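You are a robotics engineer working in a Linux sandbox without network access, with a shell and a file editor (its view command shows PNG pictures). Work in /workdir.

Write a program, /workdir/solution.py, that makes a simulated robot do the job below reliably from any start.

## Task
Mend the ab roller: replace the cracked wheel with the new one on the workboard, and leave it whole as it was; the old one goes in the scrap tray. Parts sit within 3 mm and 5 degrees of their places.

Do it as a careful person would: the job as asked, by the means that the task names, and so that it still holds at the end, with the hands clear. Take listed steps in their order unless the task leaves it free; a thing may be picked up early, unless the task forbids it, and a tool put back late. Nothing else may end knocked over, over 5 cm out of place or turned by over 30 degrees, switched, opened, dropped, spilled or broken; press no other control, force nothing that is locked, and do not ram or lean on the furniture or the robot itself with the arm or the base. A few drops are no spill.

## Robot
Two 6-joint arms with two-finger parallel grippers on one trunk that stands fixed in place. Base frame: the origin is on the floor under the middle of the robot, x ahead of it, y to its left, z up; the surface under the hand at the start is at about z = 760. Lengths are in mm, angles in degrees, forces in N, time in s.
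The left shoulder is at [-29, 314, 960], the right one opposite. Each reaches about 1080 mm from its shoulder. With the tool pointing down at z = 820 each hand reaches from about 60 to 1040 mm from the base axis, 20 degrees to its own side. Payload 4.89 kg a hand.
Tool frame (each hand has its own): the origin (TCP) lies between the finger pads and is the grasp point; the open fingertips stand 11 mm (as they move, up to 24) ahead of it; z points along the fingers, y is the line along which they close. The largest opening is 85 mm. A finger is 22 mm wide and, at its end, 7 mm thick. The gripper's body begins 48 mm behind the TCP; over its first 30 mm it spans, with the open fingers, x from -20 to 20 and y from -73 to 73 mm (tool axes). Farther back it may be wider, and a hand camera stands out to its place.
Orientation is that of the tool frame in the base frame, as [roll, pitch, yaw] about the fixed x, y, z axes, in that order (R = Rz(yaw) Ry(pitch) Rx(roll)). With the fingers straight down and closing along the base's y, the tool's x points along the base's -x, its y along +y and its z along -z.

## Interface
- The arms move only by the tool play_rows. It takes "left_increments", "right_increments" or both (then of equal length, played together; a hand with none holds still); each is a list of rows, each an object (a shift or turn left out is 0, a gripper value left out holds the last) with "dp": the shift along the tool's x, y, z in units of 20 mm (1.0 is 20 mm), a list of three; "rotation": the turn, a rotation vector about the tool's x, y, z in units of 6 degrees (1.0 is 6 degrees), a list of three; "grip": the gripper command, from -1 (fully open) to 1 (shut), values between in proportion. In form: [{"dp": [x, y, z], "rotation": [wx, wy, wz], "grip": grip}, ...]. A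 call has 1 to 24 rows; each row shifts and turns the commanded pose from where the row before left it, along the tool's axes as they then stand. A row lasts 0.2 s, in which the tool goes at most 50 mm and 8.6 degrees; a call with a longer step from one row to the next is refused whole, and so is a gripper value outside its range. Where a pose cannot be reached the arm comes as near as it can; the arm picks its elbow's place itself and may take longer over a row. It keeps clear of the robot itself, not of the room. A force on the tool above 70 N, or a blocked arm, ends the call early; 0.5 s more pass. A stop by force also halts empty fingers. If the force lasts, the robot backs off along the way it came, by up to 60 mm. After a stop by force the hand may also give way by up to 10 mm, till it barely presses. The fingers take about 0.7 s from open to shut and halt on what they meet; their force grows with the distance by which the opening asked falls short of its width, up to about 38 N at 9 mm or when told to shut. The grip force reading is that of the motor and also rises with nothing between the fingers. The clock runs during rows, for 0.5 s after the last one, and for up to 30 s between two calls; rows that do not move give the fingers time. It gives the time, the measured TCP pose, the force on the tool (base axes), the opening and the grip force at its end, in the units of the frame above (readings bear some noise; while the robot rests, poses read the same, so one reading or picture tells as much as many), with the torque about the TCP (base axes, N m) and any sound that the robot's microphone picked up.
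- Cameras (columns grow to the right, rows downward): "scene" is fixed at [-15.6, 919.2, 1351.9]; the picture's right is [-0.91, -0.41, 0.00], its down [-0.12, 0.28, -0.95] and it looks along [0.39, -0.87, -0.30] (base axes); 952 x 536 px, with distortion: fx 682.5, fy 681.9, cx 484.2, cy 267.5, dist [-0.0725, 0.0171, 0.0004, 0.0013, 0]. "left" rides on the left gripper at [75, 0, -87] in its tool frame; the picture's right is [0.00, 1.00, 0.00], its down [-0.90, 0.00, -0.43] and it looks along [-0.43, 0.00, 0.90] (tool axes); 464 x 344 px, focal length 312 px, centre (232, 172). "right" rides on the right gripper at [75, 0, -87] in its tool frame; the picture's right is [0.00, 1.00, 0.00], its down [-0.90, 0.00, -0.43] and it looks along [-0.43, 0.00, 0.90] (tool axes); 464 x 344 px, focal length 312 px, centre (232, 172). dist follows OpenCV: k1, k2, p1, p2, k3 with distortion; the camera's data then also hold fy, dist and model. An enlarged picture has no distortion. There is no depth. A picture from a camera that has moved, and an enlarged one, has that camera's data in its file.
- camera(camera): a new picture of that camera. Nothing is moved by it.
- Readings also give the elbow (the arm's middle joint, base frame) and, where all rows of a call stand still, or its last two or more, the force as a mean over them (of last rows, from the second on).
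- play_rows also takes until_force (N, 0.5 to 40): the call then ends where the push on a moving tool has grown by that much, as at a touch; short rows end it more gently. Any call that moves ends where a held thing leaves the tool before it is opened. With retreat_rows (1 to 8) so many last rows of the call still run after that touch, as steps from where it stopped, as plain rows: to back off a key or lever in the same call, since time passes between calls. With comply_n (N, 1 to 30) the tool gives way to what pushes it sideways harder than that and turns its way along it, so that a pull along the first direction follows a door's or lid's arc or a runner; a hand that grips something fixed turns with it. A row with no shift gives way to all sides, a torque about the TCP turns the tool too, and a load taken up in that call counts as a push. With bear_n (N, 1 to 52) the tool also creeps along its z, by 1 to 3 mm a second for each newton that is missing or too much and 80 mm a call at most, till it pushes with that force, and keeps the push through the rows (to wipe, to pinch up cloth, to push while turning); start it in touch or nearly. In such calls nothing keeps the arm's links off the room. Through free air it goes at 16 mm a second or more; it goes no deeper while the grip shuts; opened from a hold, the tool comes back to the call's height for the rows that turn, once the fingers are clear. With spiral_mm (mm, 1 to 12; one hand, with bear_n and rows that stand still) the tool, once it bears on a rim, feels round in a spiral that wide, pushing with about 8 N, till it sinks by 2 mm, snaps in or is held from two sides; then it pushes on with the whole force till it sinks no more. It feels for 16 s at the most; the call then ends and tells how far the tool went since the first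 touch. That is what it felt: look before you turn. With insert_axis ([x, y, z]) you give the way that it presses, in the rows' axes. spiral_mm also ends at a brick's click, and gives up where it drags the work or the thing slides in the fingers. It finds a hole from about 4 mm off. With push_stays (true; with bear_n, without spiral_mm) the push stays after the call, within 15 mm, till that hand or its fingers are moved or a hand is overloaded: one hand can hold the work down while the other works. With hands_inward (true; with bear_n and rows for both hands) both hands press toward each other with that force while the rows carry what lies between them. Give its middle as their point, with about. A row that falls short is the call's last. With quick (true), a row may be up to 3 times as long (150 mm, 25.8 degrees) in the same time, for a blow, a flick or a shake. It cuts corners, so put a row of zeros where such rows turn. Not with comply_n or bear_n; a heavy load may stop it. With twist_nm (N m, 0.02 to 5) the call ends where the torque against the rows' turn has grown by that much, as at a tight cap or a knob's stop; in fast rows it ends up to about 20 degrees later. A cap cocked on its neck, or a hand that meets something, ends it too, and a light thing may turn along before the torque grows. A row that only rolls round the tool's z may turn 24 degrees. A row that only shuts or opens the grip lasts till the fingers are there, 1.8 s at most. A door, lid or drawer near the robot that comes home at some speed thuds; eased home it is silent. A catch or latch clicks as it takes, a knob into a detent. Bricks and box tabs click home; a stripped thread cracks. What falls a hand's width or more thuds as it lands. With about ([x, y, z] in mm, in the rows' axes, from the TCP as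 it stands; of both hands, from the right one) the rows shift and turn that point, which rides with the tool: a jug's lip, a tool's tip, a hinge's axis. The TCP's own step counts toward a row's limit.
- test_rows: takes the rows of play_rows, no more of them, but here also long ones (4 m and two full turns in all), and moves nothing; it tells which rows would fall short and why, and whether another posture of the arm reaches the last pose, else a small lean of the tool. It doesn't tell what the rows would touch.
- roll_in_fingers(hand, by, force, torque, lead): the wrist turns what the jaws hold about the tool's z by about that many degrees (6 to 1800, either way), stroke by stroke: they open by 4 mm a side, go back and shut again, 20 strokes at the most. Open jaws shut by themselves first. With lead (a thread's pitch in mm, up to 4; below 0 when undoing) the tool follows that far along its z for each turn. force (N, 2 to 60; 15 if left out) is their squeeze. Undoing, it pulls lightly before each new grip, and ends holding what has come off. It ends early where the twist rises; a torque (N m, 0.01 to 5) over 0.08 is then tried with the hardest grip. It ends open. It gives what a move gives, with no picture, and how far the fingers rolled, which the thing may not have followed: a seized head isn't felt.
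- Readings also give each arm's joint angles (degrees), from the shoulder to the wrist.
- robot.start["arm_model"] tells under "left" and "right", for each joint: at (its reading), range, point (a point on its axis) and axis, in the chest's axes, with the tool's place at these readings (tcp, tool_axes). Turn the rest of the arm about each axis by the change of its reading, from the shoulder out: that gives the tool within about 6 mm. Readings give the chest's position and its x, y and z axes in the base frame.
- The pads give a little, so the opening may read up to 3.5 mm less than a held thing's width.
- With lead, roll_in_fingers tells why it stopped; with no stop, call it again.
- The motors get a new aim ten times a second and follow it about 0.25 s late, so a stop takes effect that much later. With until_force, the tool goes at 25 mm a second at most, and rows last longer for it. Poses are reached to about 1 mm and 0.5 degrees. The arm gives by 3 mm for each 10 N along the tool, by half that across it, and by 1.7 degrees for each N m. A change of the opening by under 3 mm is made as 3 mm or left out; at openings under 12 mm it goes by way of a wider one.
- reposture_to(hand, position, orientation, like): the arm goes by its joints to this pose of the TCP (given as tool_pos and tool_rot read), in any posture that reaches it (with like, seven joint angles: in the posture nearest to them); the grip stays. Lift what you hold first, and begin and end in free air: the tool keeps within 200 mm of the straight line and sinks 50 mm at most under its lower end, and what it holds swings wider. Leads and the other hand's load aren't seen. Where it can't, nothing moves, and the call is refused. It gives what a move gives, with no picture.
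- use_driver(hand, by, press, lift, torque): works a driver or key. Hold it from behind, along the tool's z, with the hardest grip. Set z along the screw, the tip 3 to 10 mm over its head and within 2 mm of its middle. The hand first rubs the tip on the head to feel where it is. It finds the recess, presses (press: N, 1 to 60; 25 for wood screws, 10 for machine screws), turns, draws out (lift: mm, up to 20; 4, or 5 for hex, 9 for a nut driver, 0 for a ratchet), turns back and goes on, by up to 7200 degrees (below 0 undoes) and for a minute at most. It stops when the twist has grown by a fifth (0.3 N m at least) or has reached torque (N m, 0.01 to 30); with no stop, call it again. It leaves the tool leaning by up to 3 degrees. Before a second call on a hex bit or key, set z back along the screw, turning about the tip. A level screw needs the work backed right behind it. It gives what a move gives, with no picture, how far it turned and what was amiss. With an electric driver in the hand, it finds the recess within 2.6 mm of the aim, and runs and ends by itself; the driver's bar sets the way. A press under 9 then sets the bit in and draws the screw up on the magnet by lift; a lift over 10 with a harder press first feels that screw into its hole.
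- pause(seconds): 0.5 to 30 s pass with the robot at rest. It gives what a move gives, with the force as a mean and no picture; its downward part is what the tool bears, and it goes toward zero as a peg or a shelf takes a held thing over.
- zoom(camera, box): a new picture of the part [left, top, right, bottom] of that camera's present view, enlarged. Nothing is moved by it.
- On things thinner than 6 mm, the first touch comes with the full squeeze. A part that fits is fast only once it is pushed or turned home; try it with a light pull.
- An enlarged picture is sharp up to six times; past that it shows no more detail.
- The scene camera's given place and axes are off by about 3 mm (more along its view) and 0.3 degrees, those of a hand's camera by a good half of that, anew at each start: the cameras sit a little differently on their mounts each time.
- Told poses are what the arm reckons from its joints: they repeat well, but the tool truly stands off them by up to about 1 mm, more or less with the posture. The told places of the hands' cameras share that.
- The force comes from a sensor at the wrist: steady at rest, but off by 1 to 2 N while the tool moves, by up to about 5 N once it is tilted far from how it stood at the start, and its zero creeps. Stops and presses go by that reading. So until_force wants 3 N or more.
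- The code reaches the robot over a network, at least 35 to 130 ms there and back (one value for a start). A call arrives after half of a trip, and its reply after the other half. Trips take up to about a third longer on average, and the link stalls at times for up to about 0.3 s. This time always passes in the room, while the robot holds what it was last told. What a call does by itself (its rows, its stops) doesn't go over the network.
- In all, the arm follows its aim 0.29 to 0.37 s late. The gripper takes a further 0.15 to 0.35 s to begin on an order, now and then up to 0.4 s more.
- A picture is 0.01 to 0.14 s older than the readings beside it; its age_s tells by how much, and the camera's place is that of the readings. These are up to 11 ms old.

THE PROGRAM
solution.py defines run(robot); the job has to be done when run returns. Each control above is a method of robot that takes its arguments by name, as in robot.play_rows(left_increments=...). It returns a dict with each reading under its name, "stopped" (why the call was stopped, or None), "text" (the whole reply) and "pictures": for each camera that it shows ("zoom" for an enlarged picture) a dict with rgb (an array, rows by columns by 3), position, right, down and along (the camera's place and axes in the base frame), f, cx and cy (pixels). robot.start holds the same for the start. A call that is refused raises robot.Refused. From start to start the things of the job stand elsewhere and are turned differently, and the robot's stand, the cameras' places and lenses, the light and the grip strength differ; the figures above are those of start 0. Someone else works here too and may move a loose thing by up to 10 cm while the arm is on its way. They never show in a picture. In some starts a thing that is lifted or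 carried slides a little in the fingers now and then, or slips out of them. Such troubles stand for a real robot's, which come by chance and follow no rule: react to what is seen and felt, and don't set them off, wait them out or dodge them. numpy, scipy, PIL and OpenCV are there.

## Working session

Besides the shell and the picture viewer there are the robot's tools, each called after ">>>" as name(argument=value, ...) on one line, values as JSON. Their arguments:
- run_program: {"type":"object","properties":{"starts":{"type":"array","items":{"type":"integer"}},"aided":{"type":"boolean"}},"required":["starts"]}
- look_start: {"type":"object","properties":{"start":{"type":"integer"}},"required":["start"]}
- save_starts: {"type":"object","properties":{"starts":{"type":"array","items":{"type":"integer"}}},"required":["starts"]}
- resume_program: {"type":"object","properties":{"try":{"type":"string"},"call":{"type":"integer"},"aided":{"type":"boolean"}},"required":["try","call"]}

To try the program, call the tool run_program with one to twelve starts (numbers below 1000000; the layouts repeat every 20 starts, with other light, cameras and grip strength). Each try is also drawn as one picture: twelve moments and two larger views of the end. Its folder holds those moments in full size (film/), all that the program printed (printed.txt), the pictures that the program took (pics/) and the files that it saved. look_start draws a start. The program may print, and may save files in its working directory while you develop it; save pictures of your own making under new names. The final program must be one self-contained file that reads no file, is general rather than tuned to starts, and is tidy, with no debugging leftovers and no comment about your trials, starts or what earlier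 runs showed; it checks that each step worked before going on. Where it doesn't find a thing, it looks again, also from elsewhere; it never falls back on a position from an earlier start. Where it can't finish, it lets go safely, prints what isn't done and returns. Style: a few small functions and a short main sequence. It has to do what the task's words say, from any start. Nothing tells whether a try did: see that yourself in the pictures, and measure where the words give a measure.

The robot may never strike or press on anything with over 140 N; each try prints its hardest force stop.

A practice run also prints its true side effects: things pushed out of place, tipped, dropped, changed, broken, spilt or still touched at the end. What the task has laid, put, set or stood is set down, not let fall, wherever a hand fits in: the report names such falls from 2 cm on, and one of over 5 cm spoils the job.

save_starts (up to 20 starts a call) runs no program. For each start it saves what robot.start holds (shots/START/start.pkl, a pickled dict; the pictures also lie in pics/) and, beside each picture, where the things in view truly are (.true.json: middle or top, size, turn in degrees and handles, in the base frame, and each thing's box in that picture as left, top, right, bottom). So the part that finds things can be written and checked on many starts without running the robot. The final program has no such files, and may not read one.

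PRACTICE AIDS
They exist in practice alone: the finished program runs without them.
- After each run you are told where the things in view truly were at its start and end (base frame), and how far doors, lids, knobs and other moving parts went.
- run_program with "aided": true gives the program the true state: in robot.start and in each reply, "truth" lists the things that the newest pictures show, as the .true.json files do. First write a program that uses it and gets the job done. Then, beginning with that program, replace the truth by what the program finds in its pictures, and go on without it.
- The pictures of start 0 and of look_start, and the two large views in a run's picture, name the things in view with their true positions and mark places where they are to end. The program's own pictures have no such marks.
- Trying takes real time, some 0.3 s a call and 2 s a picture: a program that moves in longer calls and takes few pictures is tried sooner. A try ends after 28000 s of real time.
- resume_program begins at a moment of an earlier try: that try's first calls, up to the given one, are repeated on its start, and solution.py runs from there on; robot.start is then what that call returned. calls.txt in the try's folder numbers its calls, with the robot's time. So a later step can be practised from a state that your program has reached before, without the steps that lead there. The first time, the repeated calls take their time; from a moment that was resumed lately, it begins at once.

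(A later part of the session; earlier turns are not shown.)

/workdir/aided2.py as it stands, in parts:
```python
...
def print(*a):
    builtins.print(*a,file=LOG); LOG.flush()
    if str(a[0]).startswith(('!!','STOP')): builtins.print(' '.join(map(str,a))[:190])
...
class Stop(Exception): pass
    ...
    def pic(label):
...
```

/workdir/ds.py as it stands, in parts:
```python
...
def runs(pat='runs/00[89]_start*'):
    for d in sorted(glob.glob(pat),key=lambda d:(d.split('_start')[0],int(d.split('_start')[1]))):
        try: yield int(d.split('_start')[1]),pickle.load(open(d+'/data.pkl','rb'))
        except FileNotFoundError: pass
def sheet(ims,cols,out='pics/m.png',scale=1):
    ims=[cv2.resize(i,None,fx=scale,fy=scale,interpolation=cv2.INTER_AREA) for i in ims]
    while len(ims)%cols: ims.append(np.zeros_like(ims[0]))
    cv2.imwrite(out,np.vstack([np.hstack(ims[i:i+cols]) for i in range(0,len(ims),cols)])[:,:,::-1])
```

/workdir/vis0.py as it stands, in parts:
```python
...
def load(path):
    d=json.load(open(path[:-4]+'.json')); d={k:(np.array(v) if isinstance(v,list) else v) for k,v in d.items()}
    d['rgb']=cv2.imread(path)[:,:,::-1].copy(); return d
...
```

View /workdir/pics/m.png

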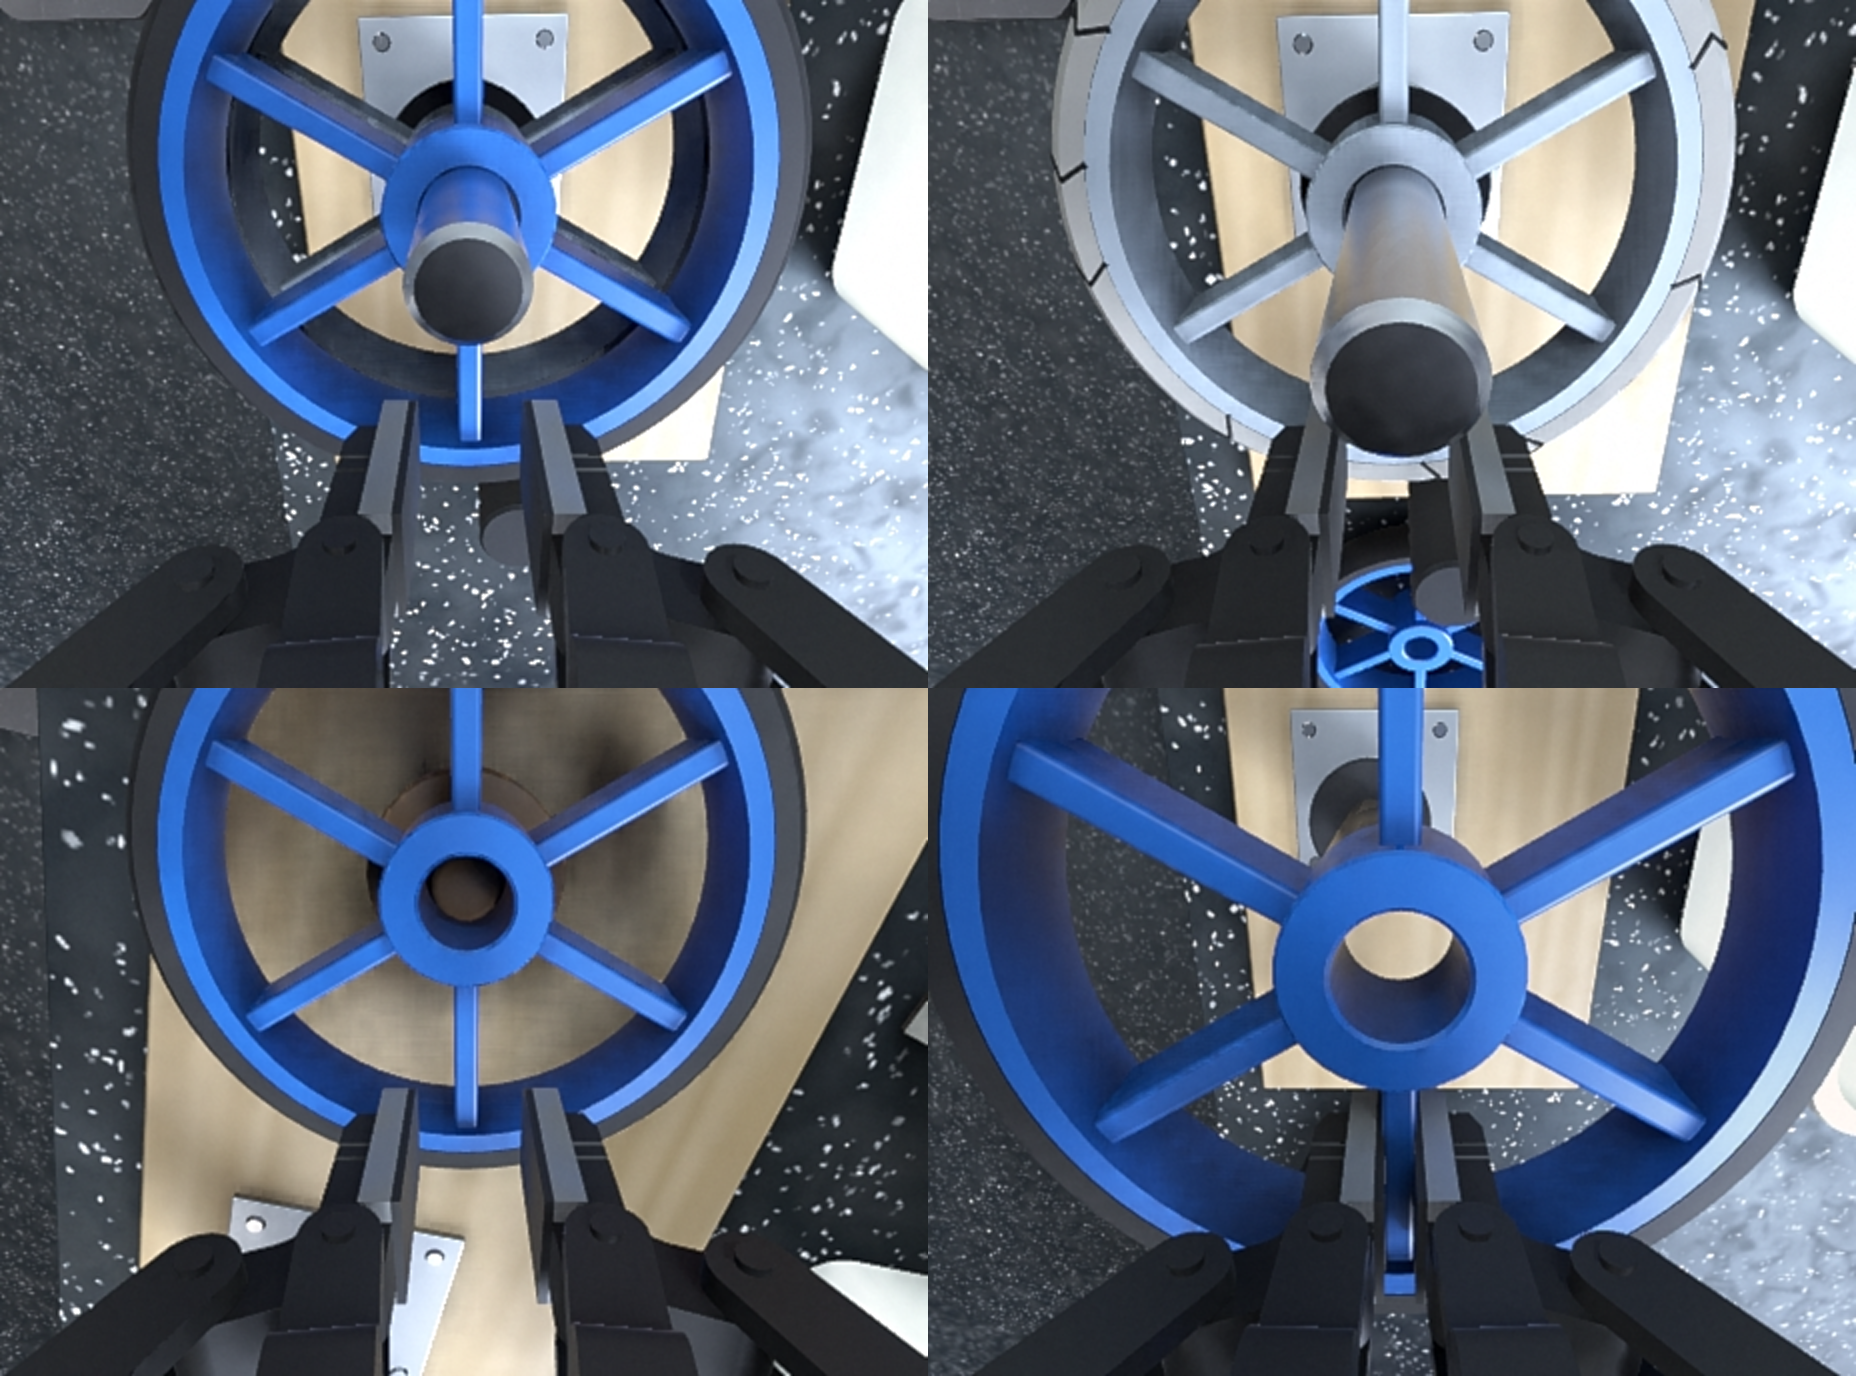

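```bash
cd /workdir && cat > eng.py <<'E'
import numpy as np, cv2
from scipy.spatial.transform import Rotation as Rot
RNG = np.random.default_rng(0)
K=0.5
class View:
    def __init__(s, pic):
        s.pic=pic; s.rgb=pic['rgb']; s.eye=np.array(pic['position'],float)
        s.K=np.array([[pic['f'],0,pic['cx']-.5],[0,pic['f'],pic['cy']-.5],[0,0,1]])@np.array([pic['right'],pic['down'],pic['along']])
        img=cv2.GaussianBlur(np.sqrt(s.rgb.astype(np.float32)),(0,0),0.7)
        g=cv2.Sobel(img,-1,1,0)+1j*cv2.Sobel(img,-1,0,1)
        f=(g**2).sum(2)/(cv2.GaussianBlur((abs(g)**2).sum(2),(0,0),2)+K)
        s.f=np.dstack([f.real,f.imag]).astype(np.float32); s.c={}
    def field(s,b):
        if b not in s.c: s.c[b]=cv2.GaussianBlur(s.f,(0,0),b)
        return s.c[b]
    def project(s,X):
        q=(X-s.eye)@s.K.T; return q[...,:2]/q[...,2:]
    def resp(s,model,poses,b):
        poses=np.atleast_2d(poses)
        M=(s.K@rot(poses)).astype(np.float32); o=((poses[:,:3]-s.eye)@s.K.T).astype(np.float32)
        q=M@model[:,:3].T.astype(np.float32)+o[:,:,None]; d=M@model[:,3:].T.astype(np.float32)
        u,v=q[:,0]/q[:,2],q[:,1]/q[:,2]
        tu,tv=d[:,0]-u*d[:,2],d[:,1]-v*d[:,2]
        e=cv2.remap(s.field(b),u,v,cv2.INTER_LINEAR)
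        return (e[...,0]*(tv*tv-tu*tu)-2*e[...,1]*tu*tv)/(tu*tu+tv*tv+1e-9)
    def score(s,model,poses,b): return s.resp(model,poses,b).mean(1)
def rot(poses):
    poses=np.asarray(poses,float)
    return Rot.from_euler('zxy',poses[...,[3,4,5]],degrees=True).as_matrix()
def ring(r,z,n):
    a=(np.arange(n)+.5)*2*np.pi/n
    return np.c_[r*np.cos(a),r*np.sin(a),np.full(n,z),-np.sin(a),np.cos(a),0*a]
def line(a,b,n):
    a,b=np.array(a,float),np.array(b,float)
    return np.c_[np.linspace(a,b,n),np.tile((b-a)/np.linalg.norm(b-a),(n,1))]
def turned(m,angles):
    return np.vstack([(m.reshape(-1,3)@Rot.from_euler('z',a,degrees=True).as_matrix().T).reshape(-1,6) for a in angles])
def fit(view,model,pose,spread,blurs=(4,2,1,.5),n=300,it=6):
    pose=np.array(pose,float); L=np.diag(np.array(spread,float))
    for b in blurs:
        for _ in range(it):
            P=pose+RNG.standard_normal((n,len(L)))@L
            best=P[np.argsort(-view.score(model,P,b))[:n//10]]
            L=(best-pose)/np.sqrt(len(best)); pose=best.mean(0)
    return pose,view.score(model,pose,blurs[-1])[0]
def draw(view,model,pose,k=2,im=None,col=(255,255,0)):
    if im is None: im=cv2.resize(view.rgb,None,fx=k,fy=k,interpolation=cv2.INTER_CUBIC)
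    for u,v in view.project(model[:,:3]@rot(pose).T+pose[:3]):
        if abs(u)<1e4 and abs(v)<1e4: cv2.circle(im,(int(((u+.5)*k-.5)*16),int(((v+.5)*k-.5)*16)),16,col,-1,cv2.LINE_AA,4)
    return im
def tpose(e,n):
    t=e['truth'][n]; return np.array([*t['centre'],t['yaw'],0,0.])
E
cat > c1.py <<'E'
from eng import *; import ds,time,pickle
W=np.vstack([ring(65,13.5,60),ring(60,13.5,60),ring(60,-13.5,60),ring(18.5,15,30),ring(11,15,24),turned(np.vstack([line([22,y,12],[56,y,12],6) for y in(-3,3)]),range(0,360,60))])
out=[];ims=[]
for s,d in ds.runs():
    for e in d:
        n,*l=e['label'].split()
        if n in('good','old','new') and l[0] in('near','high','placed','on','over') and e['truth'][n]['tilt']==0:
            v=View(e['pic']); t=tpose(e,n); p,sc=fit(v,W,t,[2,2,2,1,1,1],blurs=(2,1,.5))
            out.append((s,e['label'],v,t,p,sc))
            if s==5: print(e['label'],(p-t).round(1),round(sc,2)); ims.append(draw(v,W,p))
ds.sheet([ims[i] for i in(1,4,7,8)],2)
# (r,z) map
rs=np.arange(6,80,.25); zs=np.arange(-18,18,.25); acc=np.zeros((len(zs),len(rs)))
for s,l,v,t,p,sc in out[::2]:
    if l.split()[1] not in('near','over','placed') or np.abs(p-t).max()>4: continue
    for i,z in enumerate(zs):
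        m=np.vstack([ring(r,z,40) for r in rs]); acc[i]+=v.resp(m,p,.5).reshape(len(rs),40).mean(1)
cv2.imwrite('pics/m2.png',cv2.resize(np.clip(acc/acc.max()*255,0,255).astype(np.uint8)[::-1],None,fx=4,fy=4))
from scipy.ndimage import maximum_filter
for i,j in zip(*np.where((acc==maximum_filter(acc,13))&(acc>.2*acc.max()))): print(rs[j],zs[i],(acc[i,j]/acc.max()).round(2))
E
time python c1.py
```

```text
good high [-0.3  0.2  2.7  0.5 -0.6  0.1] 1.22
good near [-0.1  0.2  1.3  0.5 -0.5  0.3] 1.05
good placed [ 1.1 -0.1  1.9 -0.2 -0.5  0.3] 1.36
old high [ 0.4 -0.1  2.4  0.2 -0.8  0.1] 1.15
old near [ 0.7  0.   0.8  0.2 -0.9  0.4] 0.87
old placed [ 0.3 -0.5  1.   0.3 -0.5  0.5] 1.31
new high [ 0.2 -0.3  4.1  0.1 -0.9 -0.3] 1.42
new near [ 0.3  0.2  1.2  0.2 -0.9  0.1] 1.11
new over axle [ 0.7  0.7  0.1  0.2 -0.2  0.3] 0.82
new on [ 0.5  0.2  2.8  0.7 -1.  -0.2] 1.17
good high [ 0.8 -0.5  4.6 -0.4 -0.4  0.8] 1.36
good near [ 1.   0.3  1.4 -0.3 -0.6  0.2] 1.23
good on [ 0.6  0.1  1.9 -0.1 -0.5  0.3] 1.27
18.75 -12.5 0.34
60.0 -11.75 0.5
9.75 -10.75 0.46
73.0 -8.75 0.22
16.5 -6.5 0.26
8.0 -3.5 0.45
19.0 -3.5 0.25
17.25 0.5 0.3
72.0 1.0 0.26
9.0 3.0 0.41
17.5 3.25 0.29
72.5 11.25 0.35
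60.0 13.5 0.93
65.0 13.5 0.7
10.25 15.0 1.0
18.5 15.25 0.89
real	1m36.843s
user	1m35.075s
sys	0m1.770s
```

View /workdir/pics/m2.png

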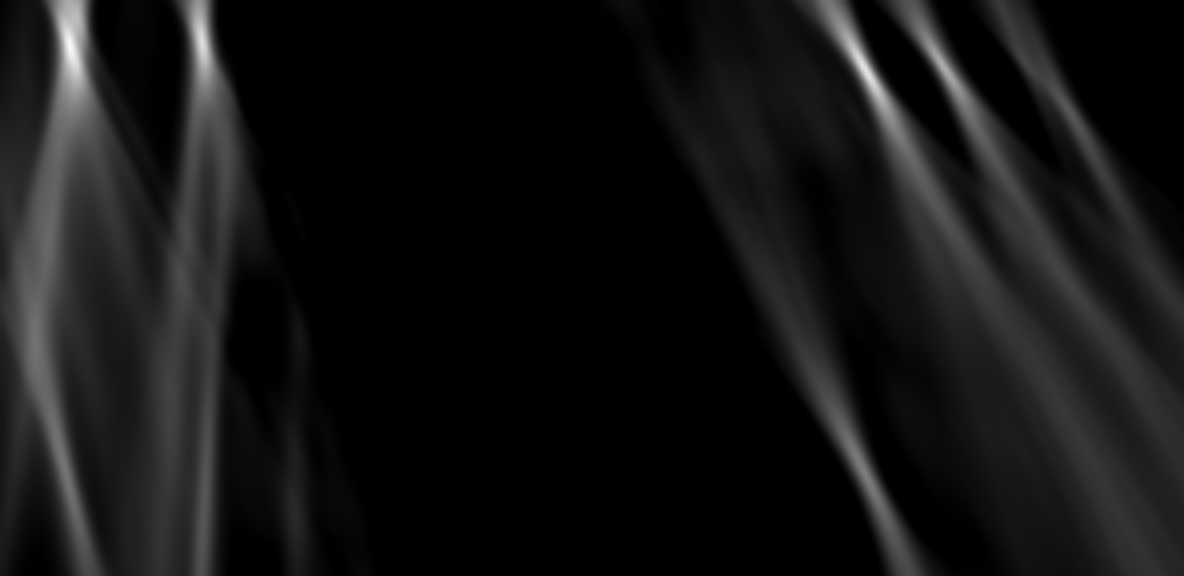

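```bash
cd /workdir && cat > c1.py <<'E'
from eng import *; import ds,time,pickle
W=np.vstack([ring(66,13,60),ring(61,13,60),ring(61,-13,60),ring(18.8,15,30),ring(10.4,15,24),turned(np.vstack([line([22,y,12],[56,y,12],6) for y in(-3,3)]),range(0,360,60))])
out=[];ims=[];err={}
for s,d in ds.runs():
    for e in d:
        n,*l=e['label'].split()
        if n in('good','old','new') and l[0] in('near','high','placed','on','over','lifted','carried','grasped') and e['truth'][n]['tilt']==0:
            v=View(e['pic']); t=tpose(e,n); p,sc=fit(v,W,t,[2,2,2,1,1,1],blurs=(2,1,.5),n=200,it=5)
            err.setdefault(e['label'],[]).append([*(p-t),sc])
            if l[0] in('near','over','placed') and np.abs(p-t).max()<4: out.append((v,p))
np.set_printoptions(precision=2,suppress=True,linewidth=170)
for k,v in err.items(): v=np.array(v); print('%-15s'%k,np.median(v,0),v.std(0),np.abs(v[:,:6]).max().round(1),v[:,6].min().round(2))
from scipy.ndimage import maximum_filter
rs=np.arange(6,80,.2); zs=np.arange(-18,18,.5); acc=np.zeros((len(zs),len(rs)))
ys=np.arange(0,6,.2); acc2=np.zeros((len(zs),len(ys)))
M=[np.vstack([ring(r,z,40) for r in rs]) for z in zs]
M2=[np.vstack([turned(np.vstack([line([22,y*k,z],[56,y*k,z],6) for k in(-1,1)]),range(0,360,60)) for y in ys]) for z in zs]
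for v,p in out:
    for i,z in enumerate(zs):
        acc[i]+=v.resp(M[i],p,.5).reshape(len(rs),40).mean(1); acc2[i]+=v.resp(M2[i],p,.5).reshape(len(ys),-1).mean(1)
for a,x in((acc,rs),(acc2,ys)):
  for i,j in zip(*np.where((a==maximum_filter(a,9))&(a>.25*a.max()))): print(x[j].round(1),zs[i],(a[i,j]/len(out)).round(2))
  print()
E
time python c1.py
```

```text
good high       [-0.29  0.46 -0.64  0.06 -0.23  0.4   1.26] [1.08 0.9  1.74 0.24 0.73 0.47 0.13] 5.4 1.05
good near       [-0.3   0.56 -0.82  0.06 -0.35  0.24  1.19] [1.44 3.5  1.74 0.36 0.24 0.13 0.15] 16.9 0.9
good grasped    [-0.38  0.65 -0.63 -0.1  -0.52  0.14  0.97] [0.95 0.84 1.81 0.31 0.22 0.12 0.12] 5.0 0.76
good placed     [ 0.02  0.37 -0.72  0.1  -0.05  0.27  1.47] [1.09 0.76 1.82 0.18 0.12 0.13 0.09] 5.0 1.28
old high        [-0.22  0.41 -1.08  0.2  -0.78  0.05  1.19] [1.04 0.84 1.81 0.26 0.26 0.24 0.05] 4.3 1.08
old near        [-0.37  0.37 -1.09  0.17 -0.64  0.03  0.99] [1.09 0.77 1.8  0.2  0.16 0.18 0.04] 4.5 0.92
old grasped     [-0.29  0.59 -0.72  0.17 -0.78  0.08  0.87] [1.03 0.79 1.77 0.16 0.12 0.21 0.04] 4.7 0.77
old lifted      [-0.15  0.59 -0.92 -0.16 -0.45  0.08  0.92] [0.97 0.87 1.11 0.41 0.2  0.13 0.04] 2.5 0.83
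old carried     [-0.5   0.47 -0.82  0.09 -0.68  0.02  0.97] [0.86 0.96 2.11 0.22 0.22 0.16 0.04] 5.0 0.87
old placed      [-0.47 -0.1  -1.08 -0.03 -0.29  0.19  1.46] [1.14 1.11 1.95 0.17 0.12 0.15 0.06] 4.6 1.33
new high        [-0.84  0.4  -0.15  0.02 -0.56  0.01  1.45] [1.16 0.97 1.87 0.15 0.21 0.15 0.09] 5.2 1.27
new near        [-0.51  0.03 -0.44  0.06 -0.28  0.06  1.36] [1.06 0.81 1.84 0.15 0.16 0.12 0.07] 4.8 1.22
new grasped     [-0.49  0.27 -0.69 -0.19 -0.35 -0.06  1.1 ] [1.15 0.7  1.78 0.3  0.11 0.11 0.05] 4.8 0.98
new lifted      [-0.22  0.32 -0.44 -0.22 -0.34 -0.11  1.  ] [0.97 0.65 2.11 0.22 0.21 0.13 0.05] 5.4 0.92
new over axle   [-0.14  0.19 -0.71 -0.11 -0.28 -0.09  1.02] [0.87 0.86 2.02 0.2  0.18 0.21 0.06] 5.1 0.9
new on          [-0.45  0.64 -0.25  0.13 -1.23 -0.13  1.23] [1.   0.98 1.81 0.19 0.32 0.2  0.07] 5.1 1.07
good lifted     [-0.54  0.41 -0.56 -0.11 -0.29  0.12  1.  ] [1.02 0.72 1.75 0.25 0.29 0.25 0.18] 5.1 0.9
good over axle  [-0.84  0.34 -0.49 -0.15 -0.2   0.04  0.99] [1.05 0.83 1.9  0.26 0.26 0.18 0.06] 4.7 0.9
good on         [-0.44  0.59 -0.9   0.06 -0.57  0.27  1.24] [1.13 0.85 1.9  0.26 0.3  0.18 0.08] 4.9 1.08
good carried    [-0.57  0.33 -0.57 -0.27 -0.39  0.2   1.02] [0.75 0.64 2.04 0.26 0.23 0.27 0.06] 5.0 0.89
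19.0 -13.5 0.48
60.8 -12.5 0.77
10.0 -11.5 0.62
16.8 -7.0 0.45
8.2 -3.0 0.73
17.6 0.0 0.4
8.8 2.0 0.65
17.8 3.0 0.4
73.8 10.5 0.64
61.0 13.0 1.34
66.0 13.0 1.03
10.4 15.0 1.44
18.8 15.0 1.25
70.4 15.5 0.45

2.0 -14.5 0.81
3.2 -7.0 0.82
0.0 -4.5 0.83
4.6 2.5 0.88
2.8 11.0 1.56

real	0m29.487s
user	0m28.260s
sys	0m1.347s
```

```bash
cd /workdir && cat >> eng.py <<'E'
WHEEL_RINGS=np.vstack([ring(66,13,24),ring(61,13,24),ring(18.8,15,10),ring(10.4,15,6)])
WHEEL=np.vstack([ring(66,13,60),ring(61,13,60),ring(60.8,-12.5,60),ring(18.8,15,36),ring(10.4,15,24),turned(np.vstack([line([22,y,11],[56,y,11],6) for y in(-2.8,2.8)]),range(0,360,60))])
def grid(view,heights,step=3):
    h,w=view.rgb.shape[:2]
    u,v=np.meshgrid(np.arange(0,w,step),np.arange(0,h,step))
    rays=np.c_[u.ravel(),v.ravel(),np.ones(u.size)]@np.linalg.inv(view.K).T
    rays=rays[rays[:,2]<-.4]
    return np.vstack([view.eye+rays*((z-view.eye[2])/rays[:,2:]) for z in heights])
def peaks(view,model,P,b,k,sep):
    s=np.concatenate([view.score(model,P[i:i+4000],b) for i in range(0,len(P),4000)])
    out=[]
    for _ in range(k):
        i=s.argmax(); out.append((P[i],s[i])); s[np.linalg.norm(P[:,:3]-P[i,:3],axis=1)<sep]=-9
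    return out
def find_wheels(view,heights,k=8):
    P=grid(view,heights); P=np.c_[P,np.zeros((len(P),3))]
    res=[]
    for p,s0 in peaks(view,WHEEL_RINGS,P,1.5,k,20):
        Q=p+np.outer(np.arange(0,60,3),[0,0,0,1,0,0]); p=Q[view.score(WHEEL,Q,2).argmax()]
        p,s=fit(view,WHEEL,p,[4,4,8,2,2,2],blurs=(2,1,.5),n=200,it=5); res.append((s,s0,p))
    return sorted(res,key=lambda r:-r[0])
def colour(view,X):
    uv=view.project(X).astype(np.float32)[None]
    return np.median(cv2.remap(view.rgb,uv,None,cv2.INTER_LINEAR,borderMode=cv2.BORDER_REPLICATE)[0],0)
E
cat > c2.py <<'E'
from eng import *; import ds,time,pickle,json,glob
np.set_printoptions(precision=1,suppress=True,linewidth=170)
for s in range(0,20,2):
    st=pickle.load(open(f'shots/{s}/start.pkl','rb'))
    for cam in('right','left'):
        tr=json.load(open(glob.glob(f'shots/{s}/pics/*{cam}.true.json')[0]))
        tr=tr if isinstance(tr,list) else tr.get('things',tr)
        ws=[t for t in tr if t['name']=='wheel']
        v=View(st['pictures'][cam]); t0=time.time(); r=find_wheels(v,np.arange(770,980,12))
        txt=[]
        for w in ws:
            m=[x for x in r if np.linalg.norm(x[2][:3]-w['centre'])<10]
            txt.append('z%d '%w['centre'][2]+('%.2f/%.2f %s'%(m[0][0],m[0][1],m[0][2][:3]-w['centre']) if m else 'MISS uv%s'%v.project(np.array(w['centre'])).round()))
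        f=[x for x in r if all(np.linalg.norm(x[2][:3]-w['centre'])>=10 for w in ws)]
        print(s,cam,' | '.join(txt),'| false %.2f'%f[0][0],f[0][2][:3],'%.1fs'%(time.time()-t0))
E
time python c2.py
```

```text
0 right z814 MISS uv[450.  77.] | z929 1.01/0.62 [-1.2  1.6 -2.7] | false 0.65 [ 456.8 -371.4  957. ] 1.7s
0 left z814 1.16/0.88 [ 0.5 -2.  -1.6] | z929 MISS uv[ -0. 143.] | false 1.04 [ 459.  -157.8  862.5] 1.6sTraceback (most recent call last):
  File "/workdir/c2.py", line 15, in <module>
    print(s,cam,' | '.join(txt),'| false %.2f'%f[0][0],f[0][2][:3],'%.1fs'%(time.time()-t0))
                                               ~^^^
IndexError: list index out of range

real	0m5.696s
user	0m6.138s
sys	0m0.213s
```

```bash
cd /workdir && cat >> eng.py <<'E'
def best_of(view,model,P,b):
    return np.concatenate([view.score(model,P[i:i+2000],b) for i in range(0,len(P),2000)])
def find_wheels(view,heights,k=5):
    P=grid(view,heights); P=np.c_[P,np.zeros((len(P),3))]
    s=best_of(view,WHEEL_RINGS,P,1.5); uv=view.project(P[:,:3]); res=[]
    for _ in range(k):
        i=s.argmax(); d=np.linalg.norm(uv-uv[i],axis=1)
        C=P[np.argsort(-np.where(d<15,s,-9))[:60]]
        Q=(C[:,None]+np.outer(np.arange(0,60,3),[0,0,0,1,0,0])).reshape(-1,6)
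        p,sc=fit(view,WHEEL,Q[view.score(WHEEL,Q,1.5).argmax()],[3,3,6,2,2,2],blurs=(1.5,1,.5),n=200,it=5)
        res.append((sc,s[i],p)); s[d<15]=-9
    return sorted(res,key=lambda r:-r[0])
E
cat > c2.py <<'E'
from eng import *; import ds,time,pickle,json,glob
np.set_printoptions(precision=1,suppress=True,linewidth=170)
ims=[]
for s in range(0,20,2):
    st=pickle.load(open(f'shots/{s}/start.pkl','rb'))
    for cam in('right','left'):
        tr=json.load(open(glob.glob(f'shots/{s}/pics/*{cam}.true.json')[0]))
        tr=tr if isinstance(tr,list) else tr.get('things',tr)
        ws=[t for t in tr if t['name']=='wheel']
        v=View(st['pictures'][cam]); t0=time.time(); r=find_wheels(v,np.arange(770,980,12))
        txt=[]
        for w in ws:
            m=[x for x in r if np.linalg.norm(x[2][:3]-w['centre'])<10]
            txt.append('z%d '%w['centre'][2]+('%.2f/%.2f %s'%(m[0][0],m[0][1],m[0][2][:3]-w['centre']) if m else 'MISS uv%s'%v.project(np.array(w['centre'])).round()))
        f=[x for x in r if all(np.linalg.norm(x[2][:3]-w['centre'])>=10 for w in ws)]
        print(s,cam,' | '.join(txt),'| false %.2f'%f[0][0],f[0][2][:3],'%.1fs'%(time.time()-t0))
        im=None
        for x in r:
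            if x[0]>.6: im=draw(v,WHEEL[::3],x[2],1,im,(255,255,0) if x[0]>.85 else (255,0,255))
        ims.append(v.rgb if im is None else im)
ds.sheet(ims,5,scale=.8)
E
time python c2.py
```

```text
0 right z814 MISS uv[450.  77.] | z929 1.01/0.62 [-1.2  1.6 -2.7] | false 0.68 [ 474.6 -163.5  803.6] 1.8s
0 left z814 1.17/0.88 [-0.3 -1.5  0.8] | z929 MISS uv[ -0. 143.] | false 0.63 [ 776.4 -169.6  712.6] 1.8s
2 right z814 1.31/0.90 [ 1.3  2.4 -1.7] | z929 0.87/0.74 [ 0.8  1.2 -0.5] | false 0.40 [ 832.1 -243.   889.9] 1.7s
2 left z814 1.23/0.90 [ 2.6 -2.1  0.6] | z929 0.74/0.59 [ 4.8 -4.4 -3.8] | false 0.76 [869.5 -29.8 714.6] 1.7s
4 right z814 1.16/0.83 [-2.1  2.   2.6] | z929 0.82/0.64 [-2.5  0.6  4.1] | false 0.37 [ 809.5 -288.5  770.3] 1.6s
4 left z814 1.31/0.88 [ 1.1 -1.1  3.4] | z929 MISS uv[ 12. 222.] | false 0.93 [ 930.3 -146.1  699.9] 1.6s
6 right z814 1.30/0.81 [-1.6  4.4 -2.8] | z929 0.94/0.72 [-0.4  3.8 -3.6] | false 0.40 [703.6 -38.6 802.5] 1.6s
6 left z814 1.13/0.86 [-0.4 -0.7 -2.3] | z929 0.52/0.42 [ 2.7 -3.5 -8.4] | false 0.73 [794.5 -49.1 686.4] 1.7s
8 right z814 1.14/0.72 [ 2.6  0.3 -3.8] | z929 0.93/0.66 [ 1.8 -1.1 -1.8] | false 0.38 [ 782.4 -394.5  888.8] 1.6s
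8 left z814 1.16/0.90 [-1.2 -0.3  2.6] | z929 MISS uv[-14. 176.] | false 0.79 [ 807.2 -145.9  703.8] 1.5s
10 right z814 MISS uv[379. 211.] | z929 0.78/0.68 [-1.1  2.8 -1.3] | false 0.90 [677.  -63.  806.5] 1.6s
10 left z814 1.16/0.88 [ 2.1 -1.9  0.7] | z929 MISS uv[  5. 246.] | false 0.99 [990.1 -94.6 730.9] 1.5s
12 right z814 1.37/0.91 [0.3 0.  1.4] | z929 0.85/0.63 [0.1 0.1 1.4] | false 0.41 [ 848.1 -197.2  840.9] 1.7s
12 left z814 MISS uv[163. 209.] | z929 MISS uv[ 33. 242.] | false 1.02 [587.6  -1.2 864.9] 1.7s
14 right z814 1.35/0.95 [ 0.7 -0.5 -3.3] | z929 0.88/0.68 [ 0.2 -1.2 -1.9] | false 0.43 [ 856.6 -231.4  859.4] 1.6s
14 left z814 1.43/0.87 [ 0.8 -3.1 -1.2] | z929 MISS uv[-13. 185.] | false 0.90 [896.5 -18.4 693.1] 1.6s
16 right z814 MISS uv[524. 117.] | z929 0.63/0.43 [ 4.   3.8 -2.8] | false 0.30 [ 610.  -275.4  913. ] 1.8s
16 left z814 1.41/0.88 [ 0.2 -2.1 -2.3] | z929 MISS uv[ 11. 211.] | false 0.66 [876.6 -64.5 761.3] 1.8s
18 right z814 MISS uv[454.  81.] | z929 0.99/0.59 [-0.8  2.   1.2] | false 0.57 [ 462.6 -162.2  946.4] 1.3s
18 left z814 MISS uv[194.  89.] | z929 MISS uv[  6. 100.] | false 1.18 [468.1  34.4 850.9] 1.2s
real	0m33.645s
user	0m38.096s
sys	0m1.420s
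```

View /workdir/pics/m.png

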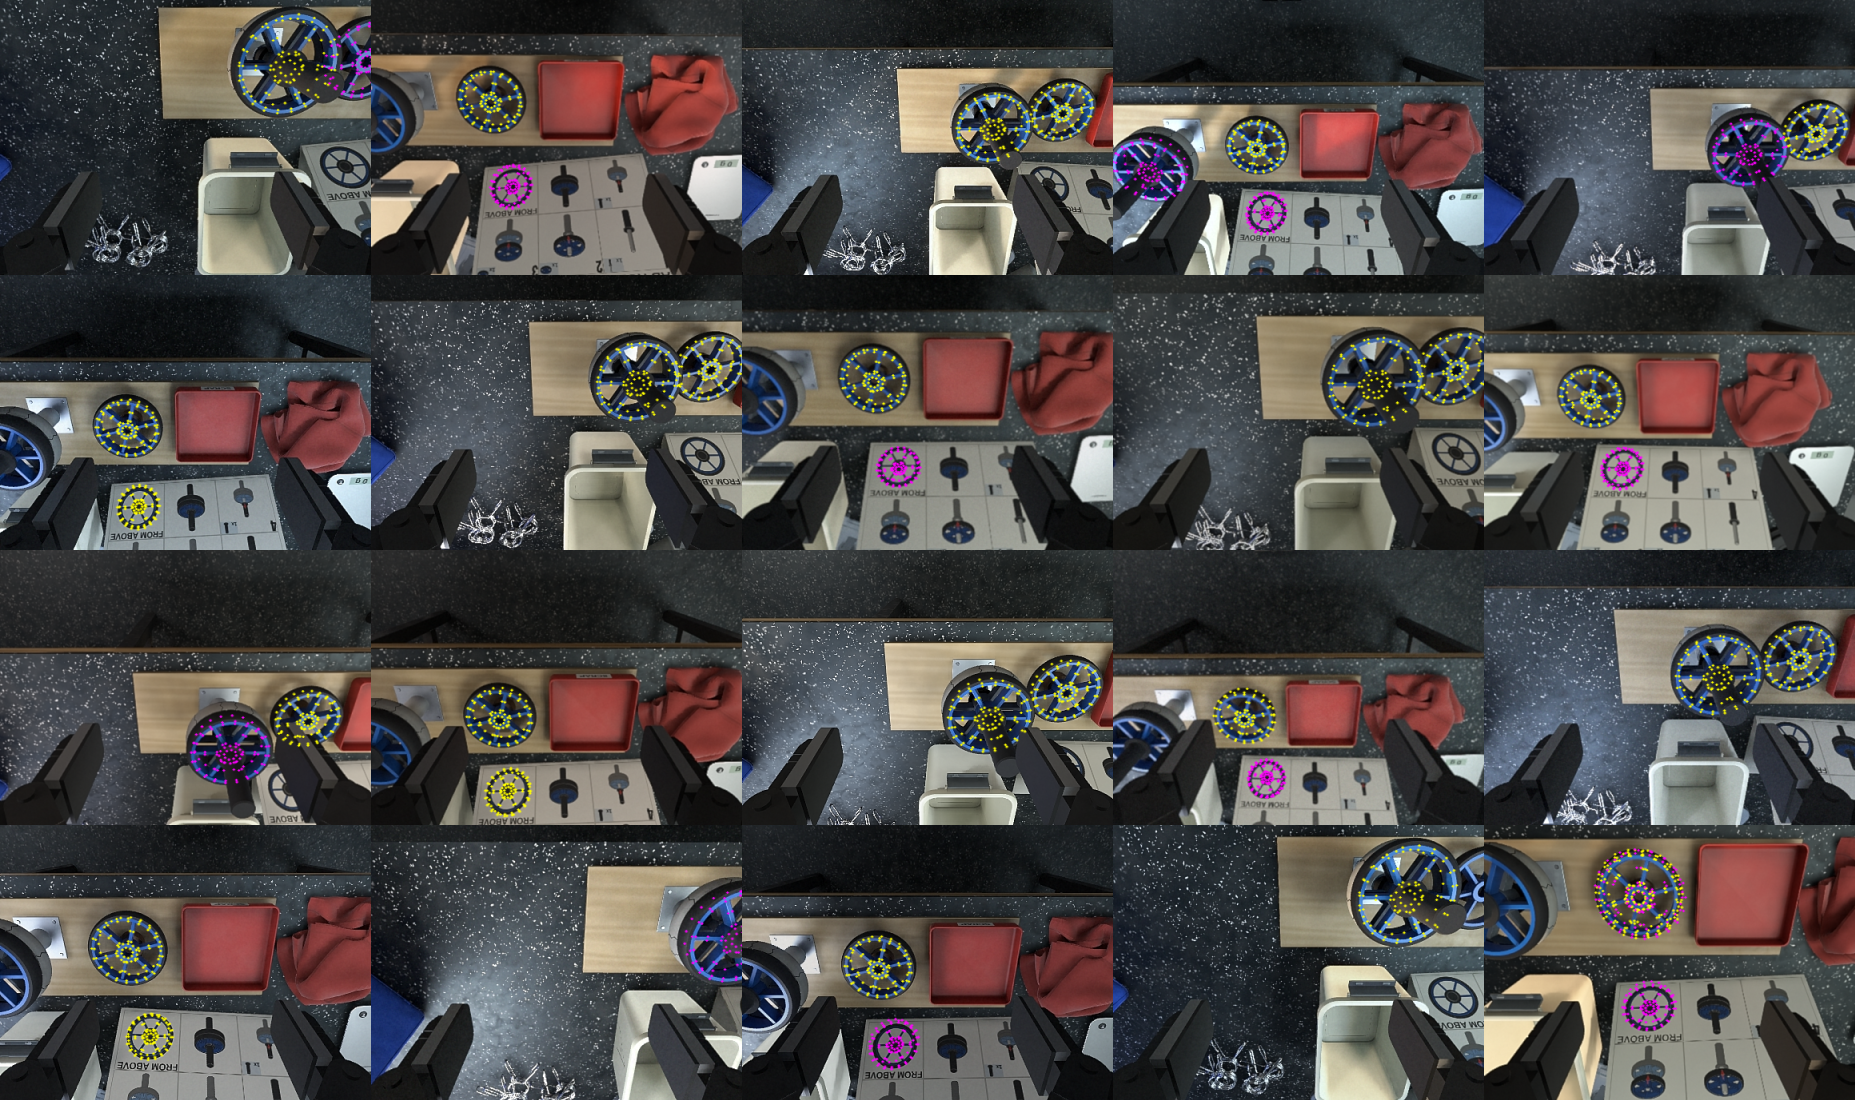

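```bash
cd /workdir && cat >> eng.py <<'E'
WHEEL_RINGS=np.vstack([ring(73.8,10.5,12),ring(66,13,24),ring(61,13,24),ring(18.8,15,10),ring(10.4,15,6)])
WHEEL=np.vstack([ring(73.8,10.5,30),ring(66,13,60),ring(61,13,60),ring(60.8,-12.5,60),ring(18.8,15,36),ring(10.4,15,24),turned(np.vstack([line([22,y,11],[56,y,11],6) for y in(-2.8,2.8)]),range(0,360,60))])
def find_wheels(view,heights,k=5):
    P=grid(view,heights); P=np.c_[P,np.zeros((len(P),3))]
    s=best_of(view,WHEEL_RINGS,P,1.5); uv=view.project(P[:,:3]); res=[]
    for _ in range(k):
        i=s.argmax(); d=np.linalg.norm(uv-uv[i],axis=1)
        Q=P[i]+np.outer(np.arange(0,60,3),[0,0,0,1,0,0]); p=Q[view.score(WHEEL,Q,1.5).argmax()]
        p,sc=max((fit(view,WHEEL,[*(view.eye+(p[:3]-view.eye)*g),*p[3:]],[3,3,5,2,2,2],blurs=(1.5,1,.5),n=200,it=5) for g in(.92,1,1.08)),key=lambda r:r[1])
        res.append((sc,s[i],p)); s[d<20]=-9
    return sorted(res,key=lambda r:-r[0])
def rim(view,p):
    return colour(view,ring(63.5,13,40)[:,:3]@rot(p).T+p[:3])
E
cat > c2.py <<'E'
from eng import *; import ds,time,pickle,json,glob
np.set_printoptions(precision=1,suppress=True,linewidth=170)
b=lambda c:'b%.2f'%((c[2]-c[0])/(c[2]+c[0]+1))
for s in range(0,20):
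    st=pickle.load(open(f'shots/{s}/start.pkl','rb')); txt=[]
    for cam in('right','left'):
        tr=json.load(open(glob.glob(f'shots/{s}/pics/*{cam}.true.json')[0]))
        tr=tr if isinstance(tr,list) else tr.get('things',tr)
        ws=[t for t in tr if t['name']=='wheel']
        v=View(st['pictures'][cam]); t0=time.time(); r=find_wheels(v,np.arange(770,980,12))
        for w in sorted(ws,key=lambda w:w['centre'][2]):
            m=[x for x in r if np.linalg.norm(x[2][:3]-w['centre'])<10]
            txt.append(('%.2f %s'%(m[0][0],b(rim(v,m[0][2]))) if m else 'MISS      '))
        f=[x for x in r if all(np.linalg.norm(x[2][:3]-w['centre'])>=10 for w in ws)]
        txt.append('F %.2f z%d %s ||'%(f[0][0],f[0][2][2],b(rim(v,f[0][2]))))
    print(s,' | '.join(txt))
E
time python c2.py
cat > c3.py <<'E'
from eng import *; import ds
ims=[];ims2=[];ims3=[]
for s,d in ds.runs():
    e=[e for e in d if e['label']=='axle'][0]; v=View(e['pic']); u,w=v.project(np.array([*e['truth']['axle']['centre'][:2],989])).astype(int)
    ims.append(cv2.resize(v.rgb[w-45:w+45,u-45:u+45],None,fx=2.7,fy=2.7,interpolation=cv2.INTER_CUBIC))
    e=[e for e in d if e['label']=='good on'][0]; v=View(e['pic']); u,w=v.project(np.array([*e['truth']['axle']['centre'][:2],989])).astype(int)
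    ims2.append(cv2.resize(v.rgb[w-45:w+45,u-45:u+45],None,fx=2.7,fy=2.7,interpolation=cv2.INTER_CUBIC))
ds.sheet(ims+ims2,7)
E
python c3.py
```

```text
0 MISS       | 1.00 b0.47 | F 0.64 z804 b0.25 || | 1.19 b0.54 | MISS       | F 0.71 z709 b-0.06 ||
1 1.14 b0.38 | 0.78 b0.52 | F 0.37 z976 b-0.13 || | 0.99 b0.45 | MISS       | F 0.91 z694 b0.01 ||
2 1.28 b0.34 | 0.83 b0.44 | F 0.40 z888 b-0.11 || | 1.23 b0.50 | 0.69 b0.35 | F 0.92 z683 b0.01 ||
3 1.29 b0.44 | 0.90 b0.58 | F 0.69 z713 b0.01 || | 1.45 b0.59 | MISS       | F 0.70 z737 b0.08 ||
4 1.14 b0.32 | 0.80 b0.48 | F 0.39 z887 b-0.00 || | 1.31 b0.50 | 0.54 b0.35 | F 0.94 z721 b0.04 ||
5 MISS       | 0.77 b0.46 | F 0.70 z798 b0.39 || | 1.27 b0.40 | MISS       | F 0.95 z680 b0.03 ||
6 1.25 b0.23 | 0.91 b0.43 | F 0.58 z712 b-0.04 || | 1.15 b0.53 | MISS       | F 0.78 z675 b-0.01 ||
7 MISS       | MISS       | F 0.37 z879 b0.28 || | 1.23 b0.54 | 0.62 b0.53 | F 0.81 z690 b-0.01 ||
8 1.09 b0.32 | 0.90 b0.51 | F 0.54 z705 b0.10 || | 1.16 b0.45 | MISS       | F 0.76 z715 b-0.04 ||
9 1.03 b0.26 | 0.79 b0.44 | F 0.47 z700 b-0.03 || | 1.20 b0.52 | MISS       | F 0.81 z677 b0.05 ||
10 MISS       | 0.77 b0.51 | F 0.86 z805 b0.33 || | 1.17 b0.53 | MISS       | F 0.91 z697 b-0.06 ||
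11 1.36 b0.34 | 0.89 b0.52 | F 0.33 z777 b0.35 || | 1.22 b0.52 | MISS       | F 0.72 z687 b0.00 ||
12 1.33 b0.33 | 0.83 b0.49 | F 1.26 z800 b-0.03 || | 1.04 b0.43 | MISS       | F 0.86 z674 b-0.02 ||
13 1.16 b0.34 | 0.80 b0.51 | F 0.32 z993 b0.07 || | 1.15 b0.50 | MISS       | F 0.82 z634 b0.26 ||
14 1.32 b0.39 | 0.79 b0.53 | F 0.43 z859 b0.00 || | 1.43 b0.50 | MISS       | F 0.84 z732 b-0.01 ||
15 1.20 b0.33 | 0.77 b0.46 | F 0.32 z976 b0.06 || | 1.34 b0.52 | MISS       | F 0.90 z712 b0.08 ||
16 MISS       | 0.59 b0.50 | F 0.33 z909 b0.33 || | 1.39 b0.46 | 0.53 b0.25 | F 0.74 z685 b0.27 ||
17 1.05 b0.31 | 1.00 b0.48 | F 0.61 z708 b0.02 || | 1.37 b0.53 | MISS       | F 0.78 z690 b-0.01 ||
18 MISS       | 0.97 b0.47 | F 0.58 z712 b0.03 || | 1.38 b0.54 | 0.53 b0.51 | F 0.82 z874 b0.09 ||
19 1.06 b0.26 | 0.92 b0.45 | F 0.46 z848 b-0.09 || | 1.03 b0.44 | MISS       | F 0.60 z707 b0.02 ||
real	1m21.713s
user	1m31.045s
sys	0m3.115s
Traceback (most recent call last):
  File "/workdir/c3.py", line 6, in <module>
    e=[e for e in d if e['label']=='good on'][0]; v=View(e['pic']); u,w=v.project(np.array([*e['truth']['axle']['centre'][:2],989])).astype(int)
      ~~~~~~~~~~~~~~~~~~~~~~~~~~~~~~~~~~~~~~~^^^
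IndexError: list index out of range
```

View /workdir/pics/m.png

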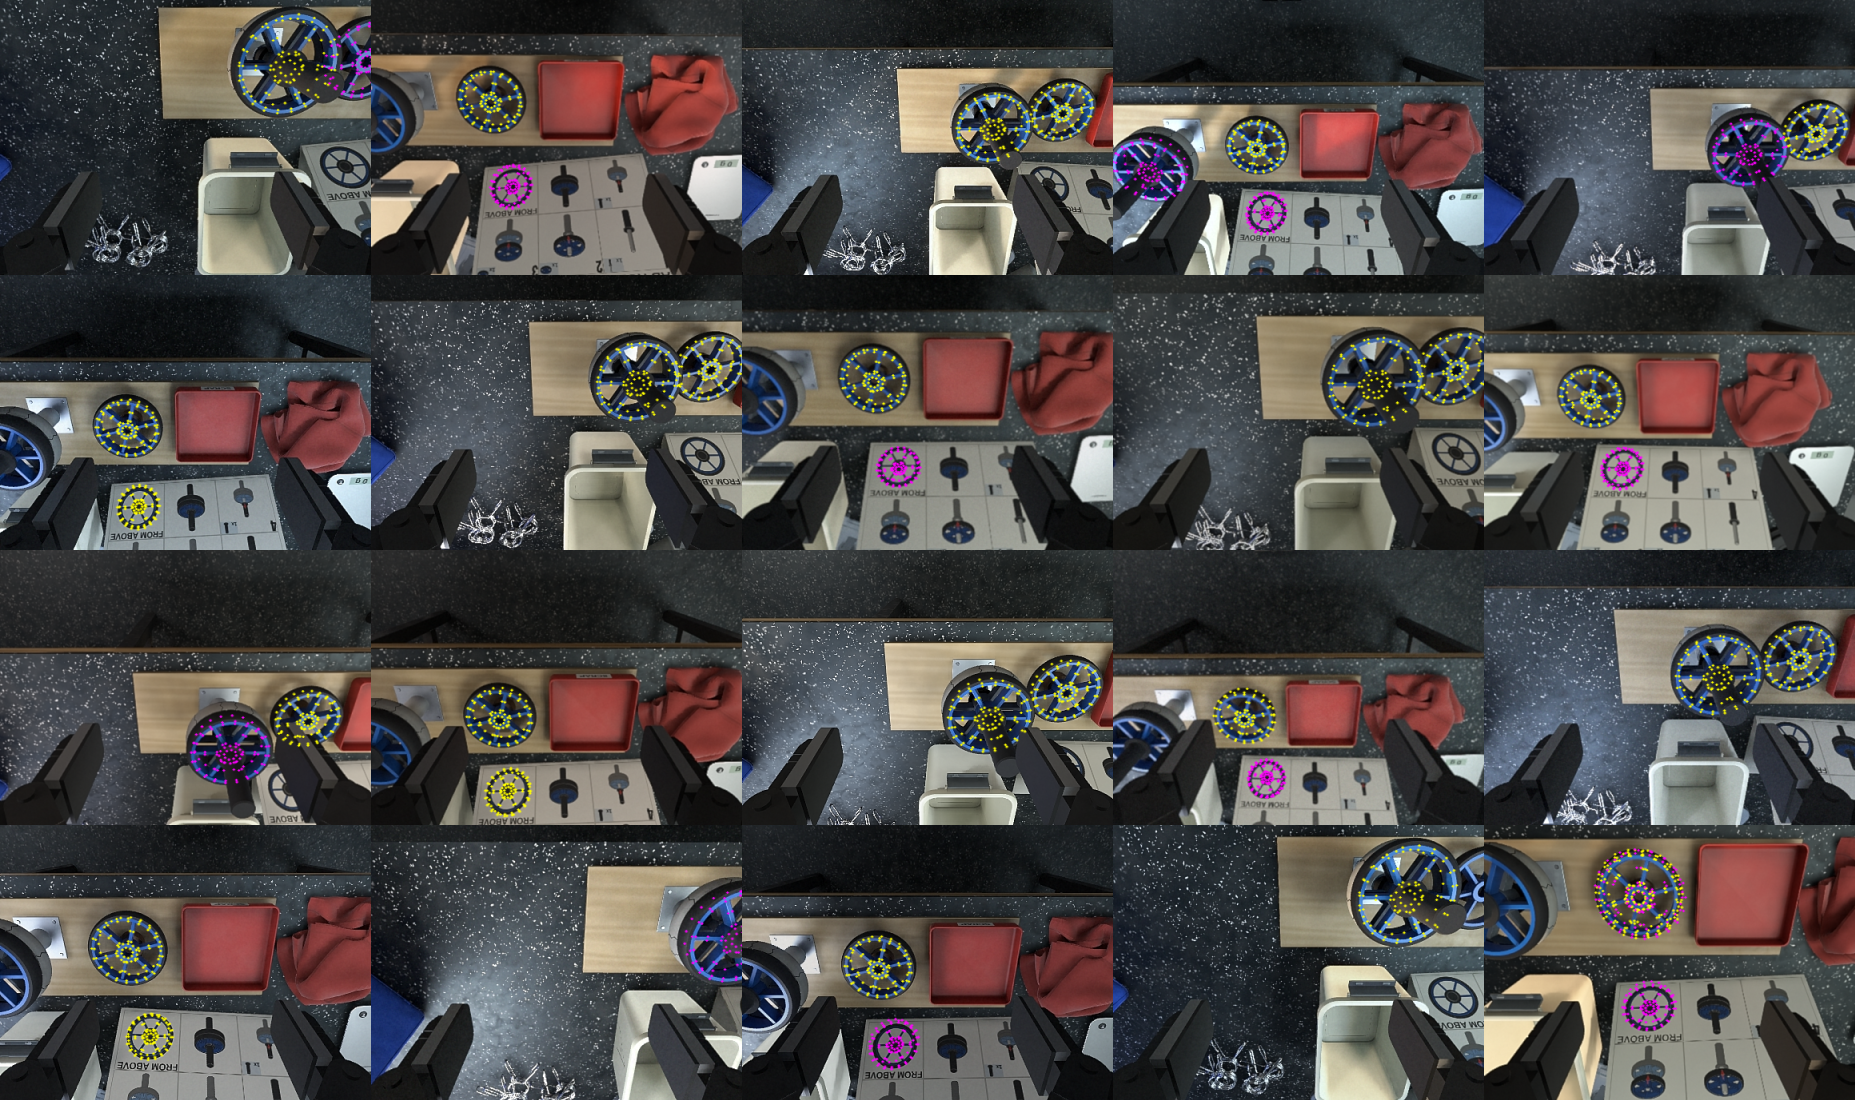

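```bash
cd /workdir && cat > c3.py <<'E'
from eng import *; import ds
ims=[]
for lab in('axle','good on','axle for grip'):
  k=0
  for s,d in ds.runs():
    for e in [e for e in d if e['label']==lab][:1]:
        v=View(e['pic']); u,w=v.project(np.array([*e['truth']['axle']['centre'][:2],989])).astype(int)
        ims.append(cv2.resize(v.rgb[w-45:w+45,u-45:u+45],None,fx=2,fy=2,interpolation=cv2.INTER_CUBIC))
ds.sheet(ims,10,'pics/m2.png')
E
python c3.py
```

```text
(no output)
```

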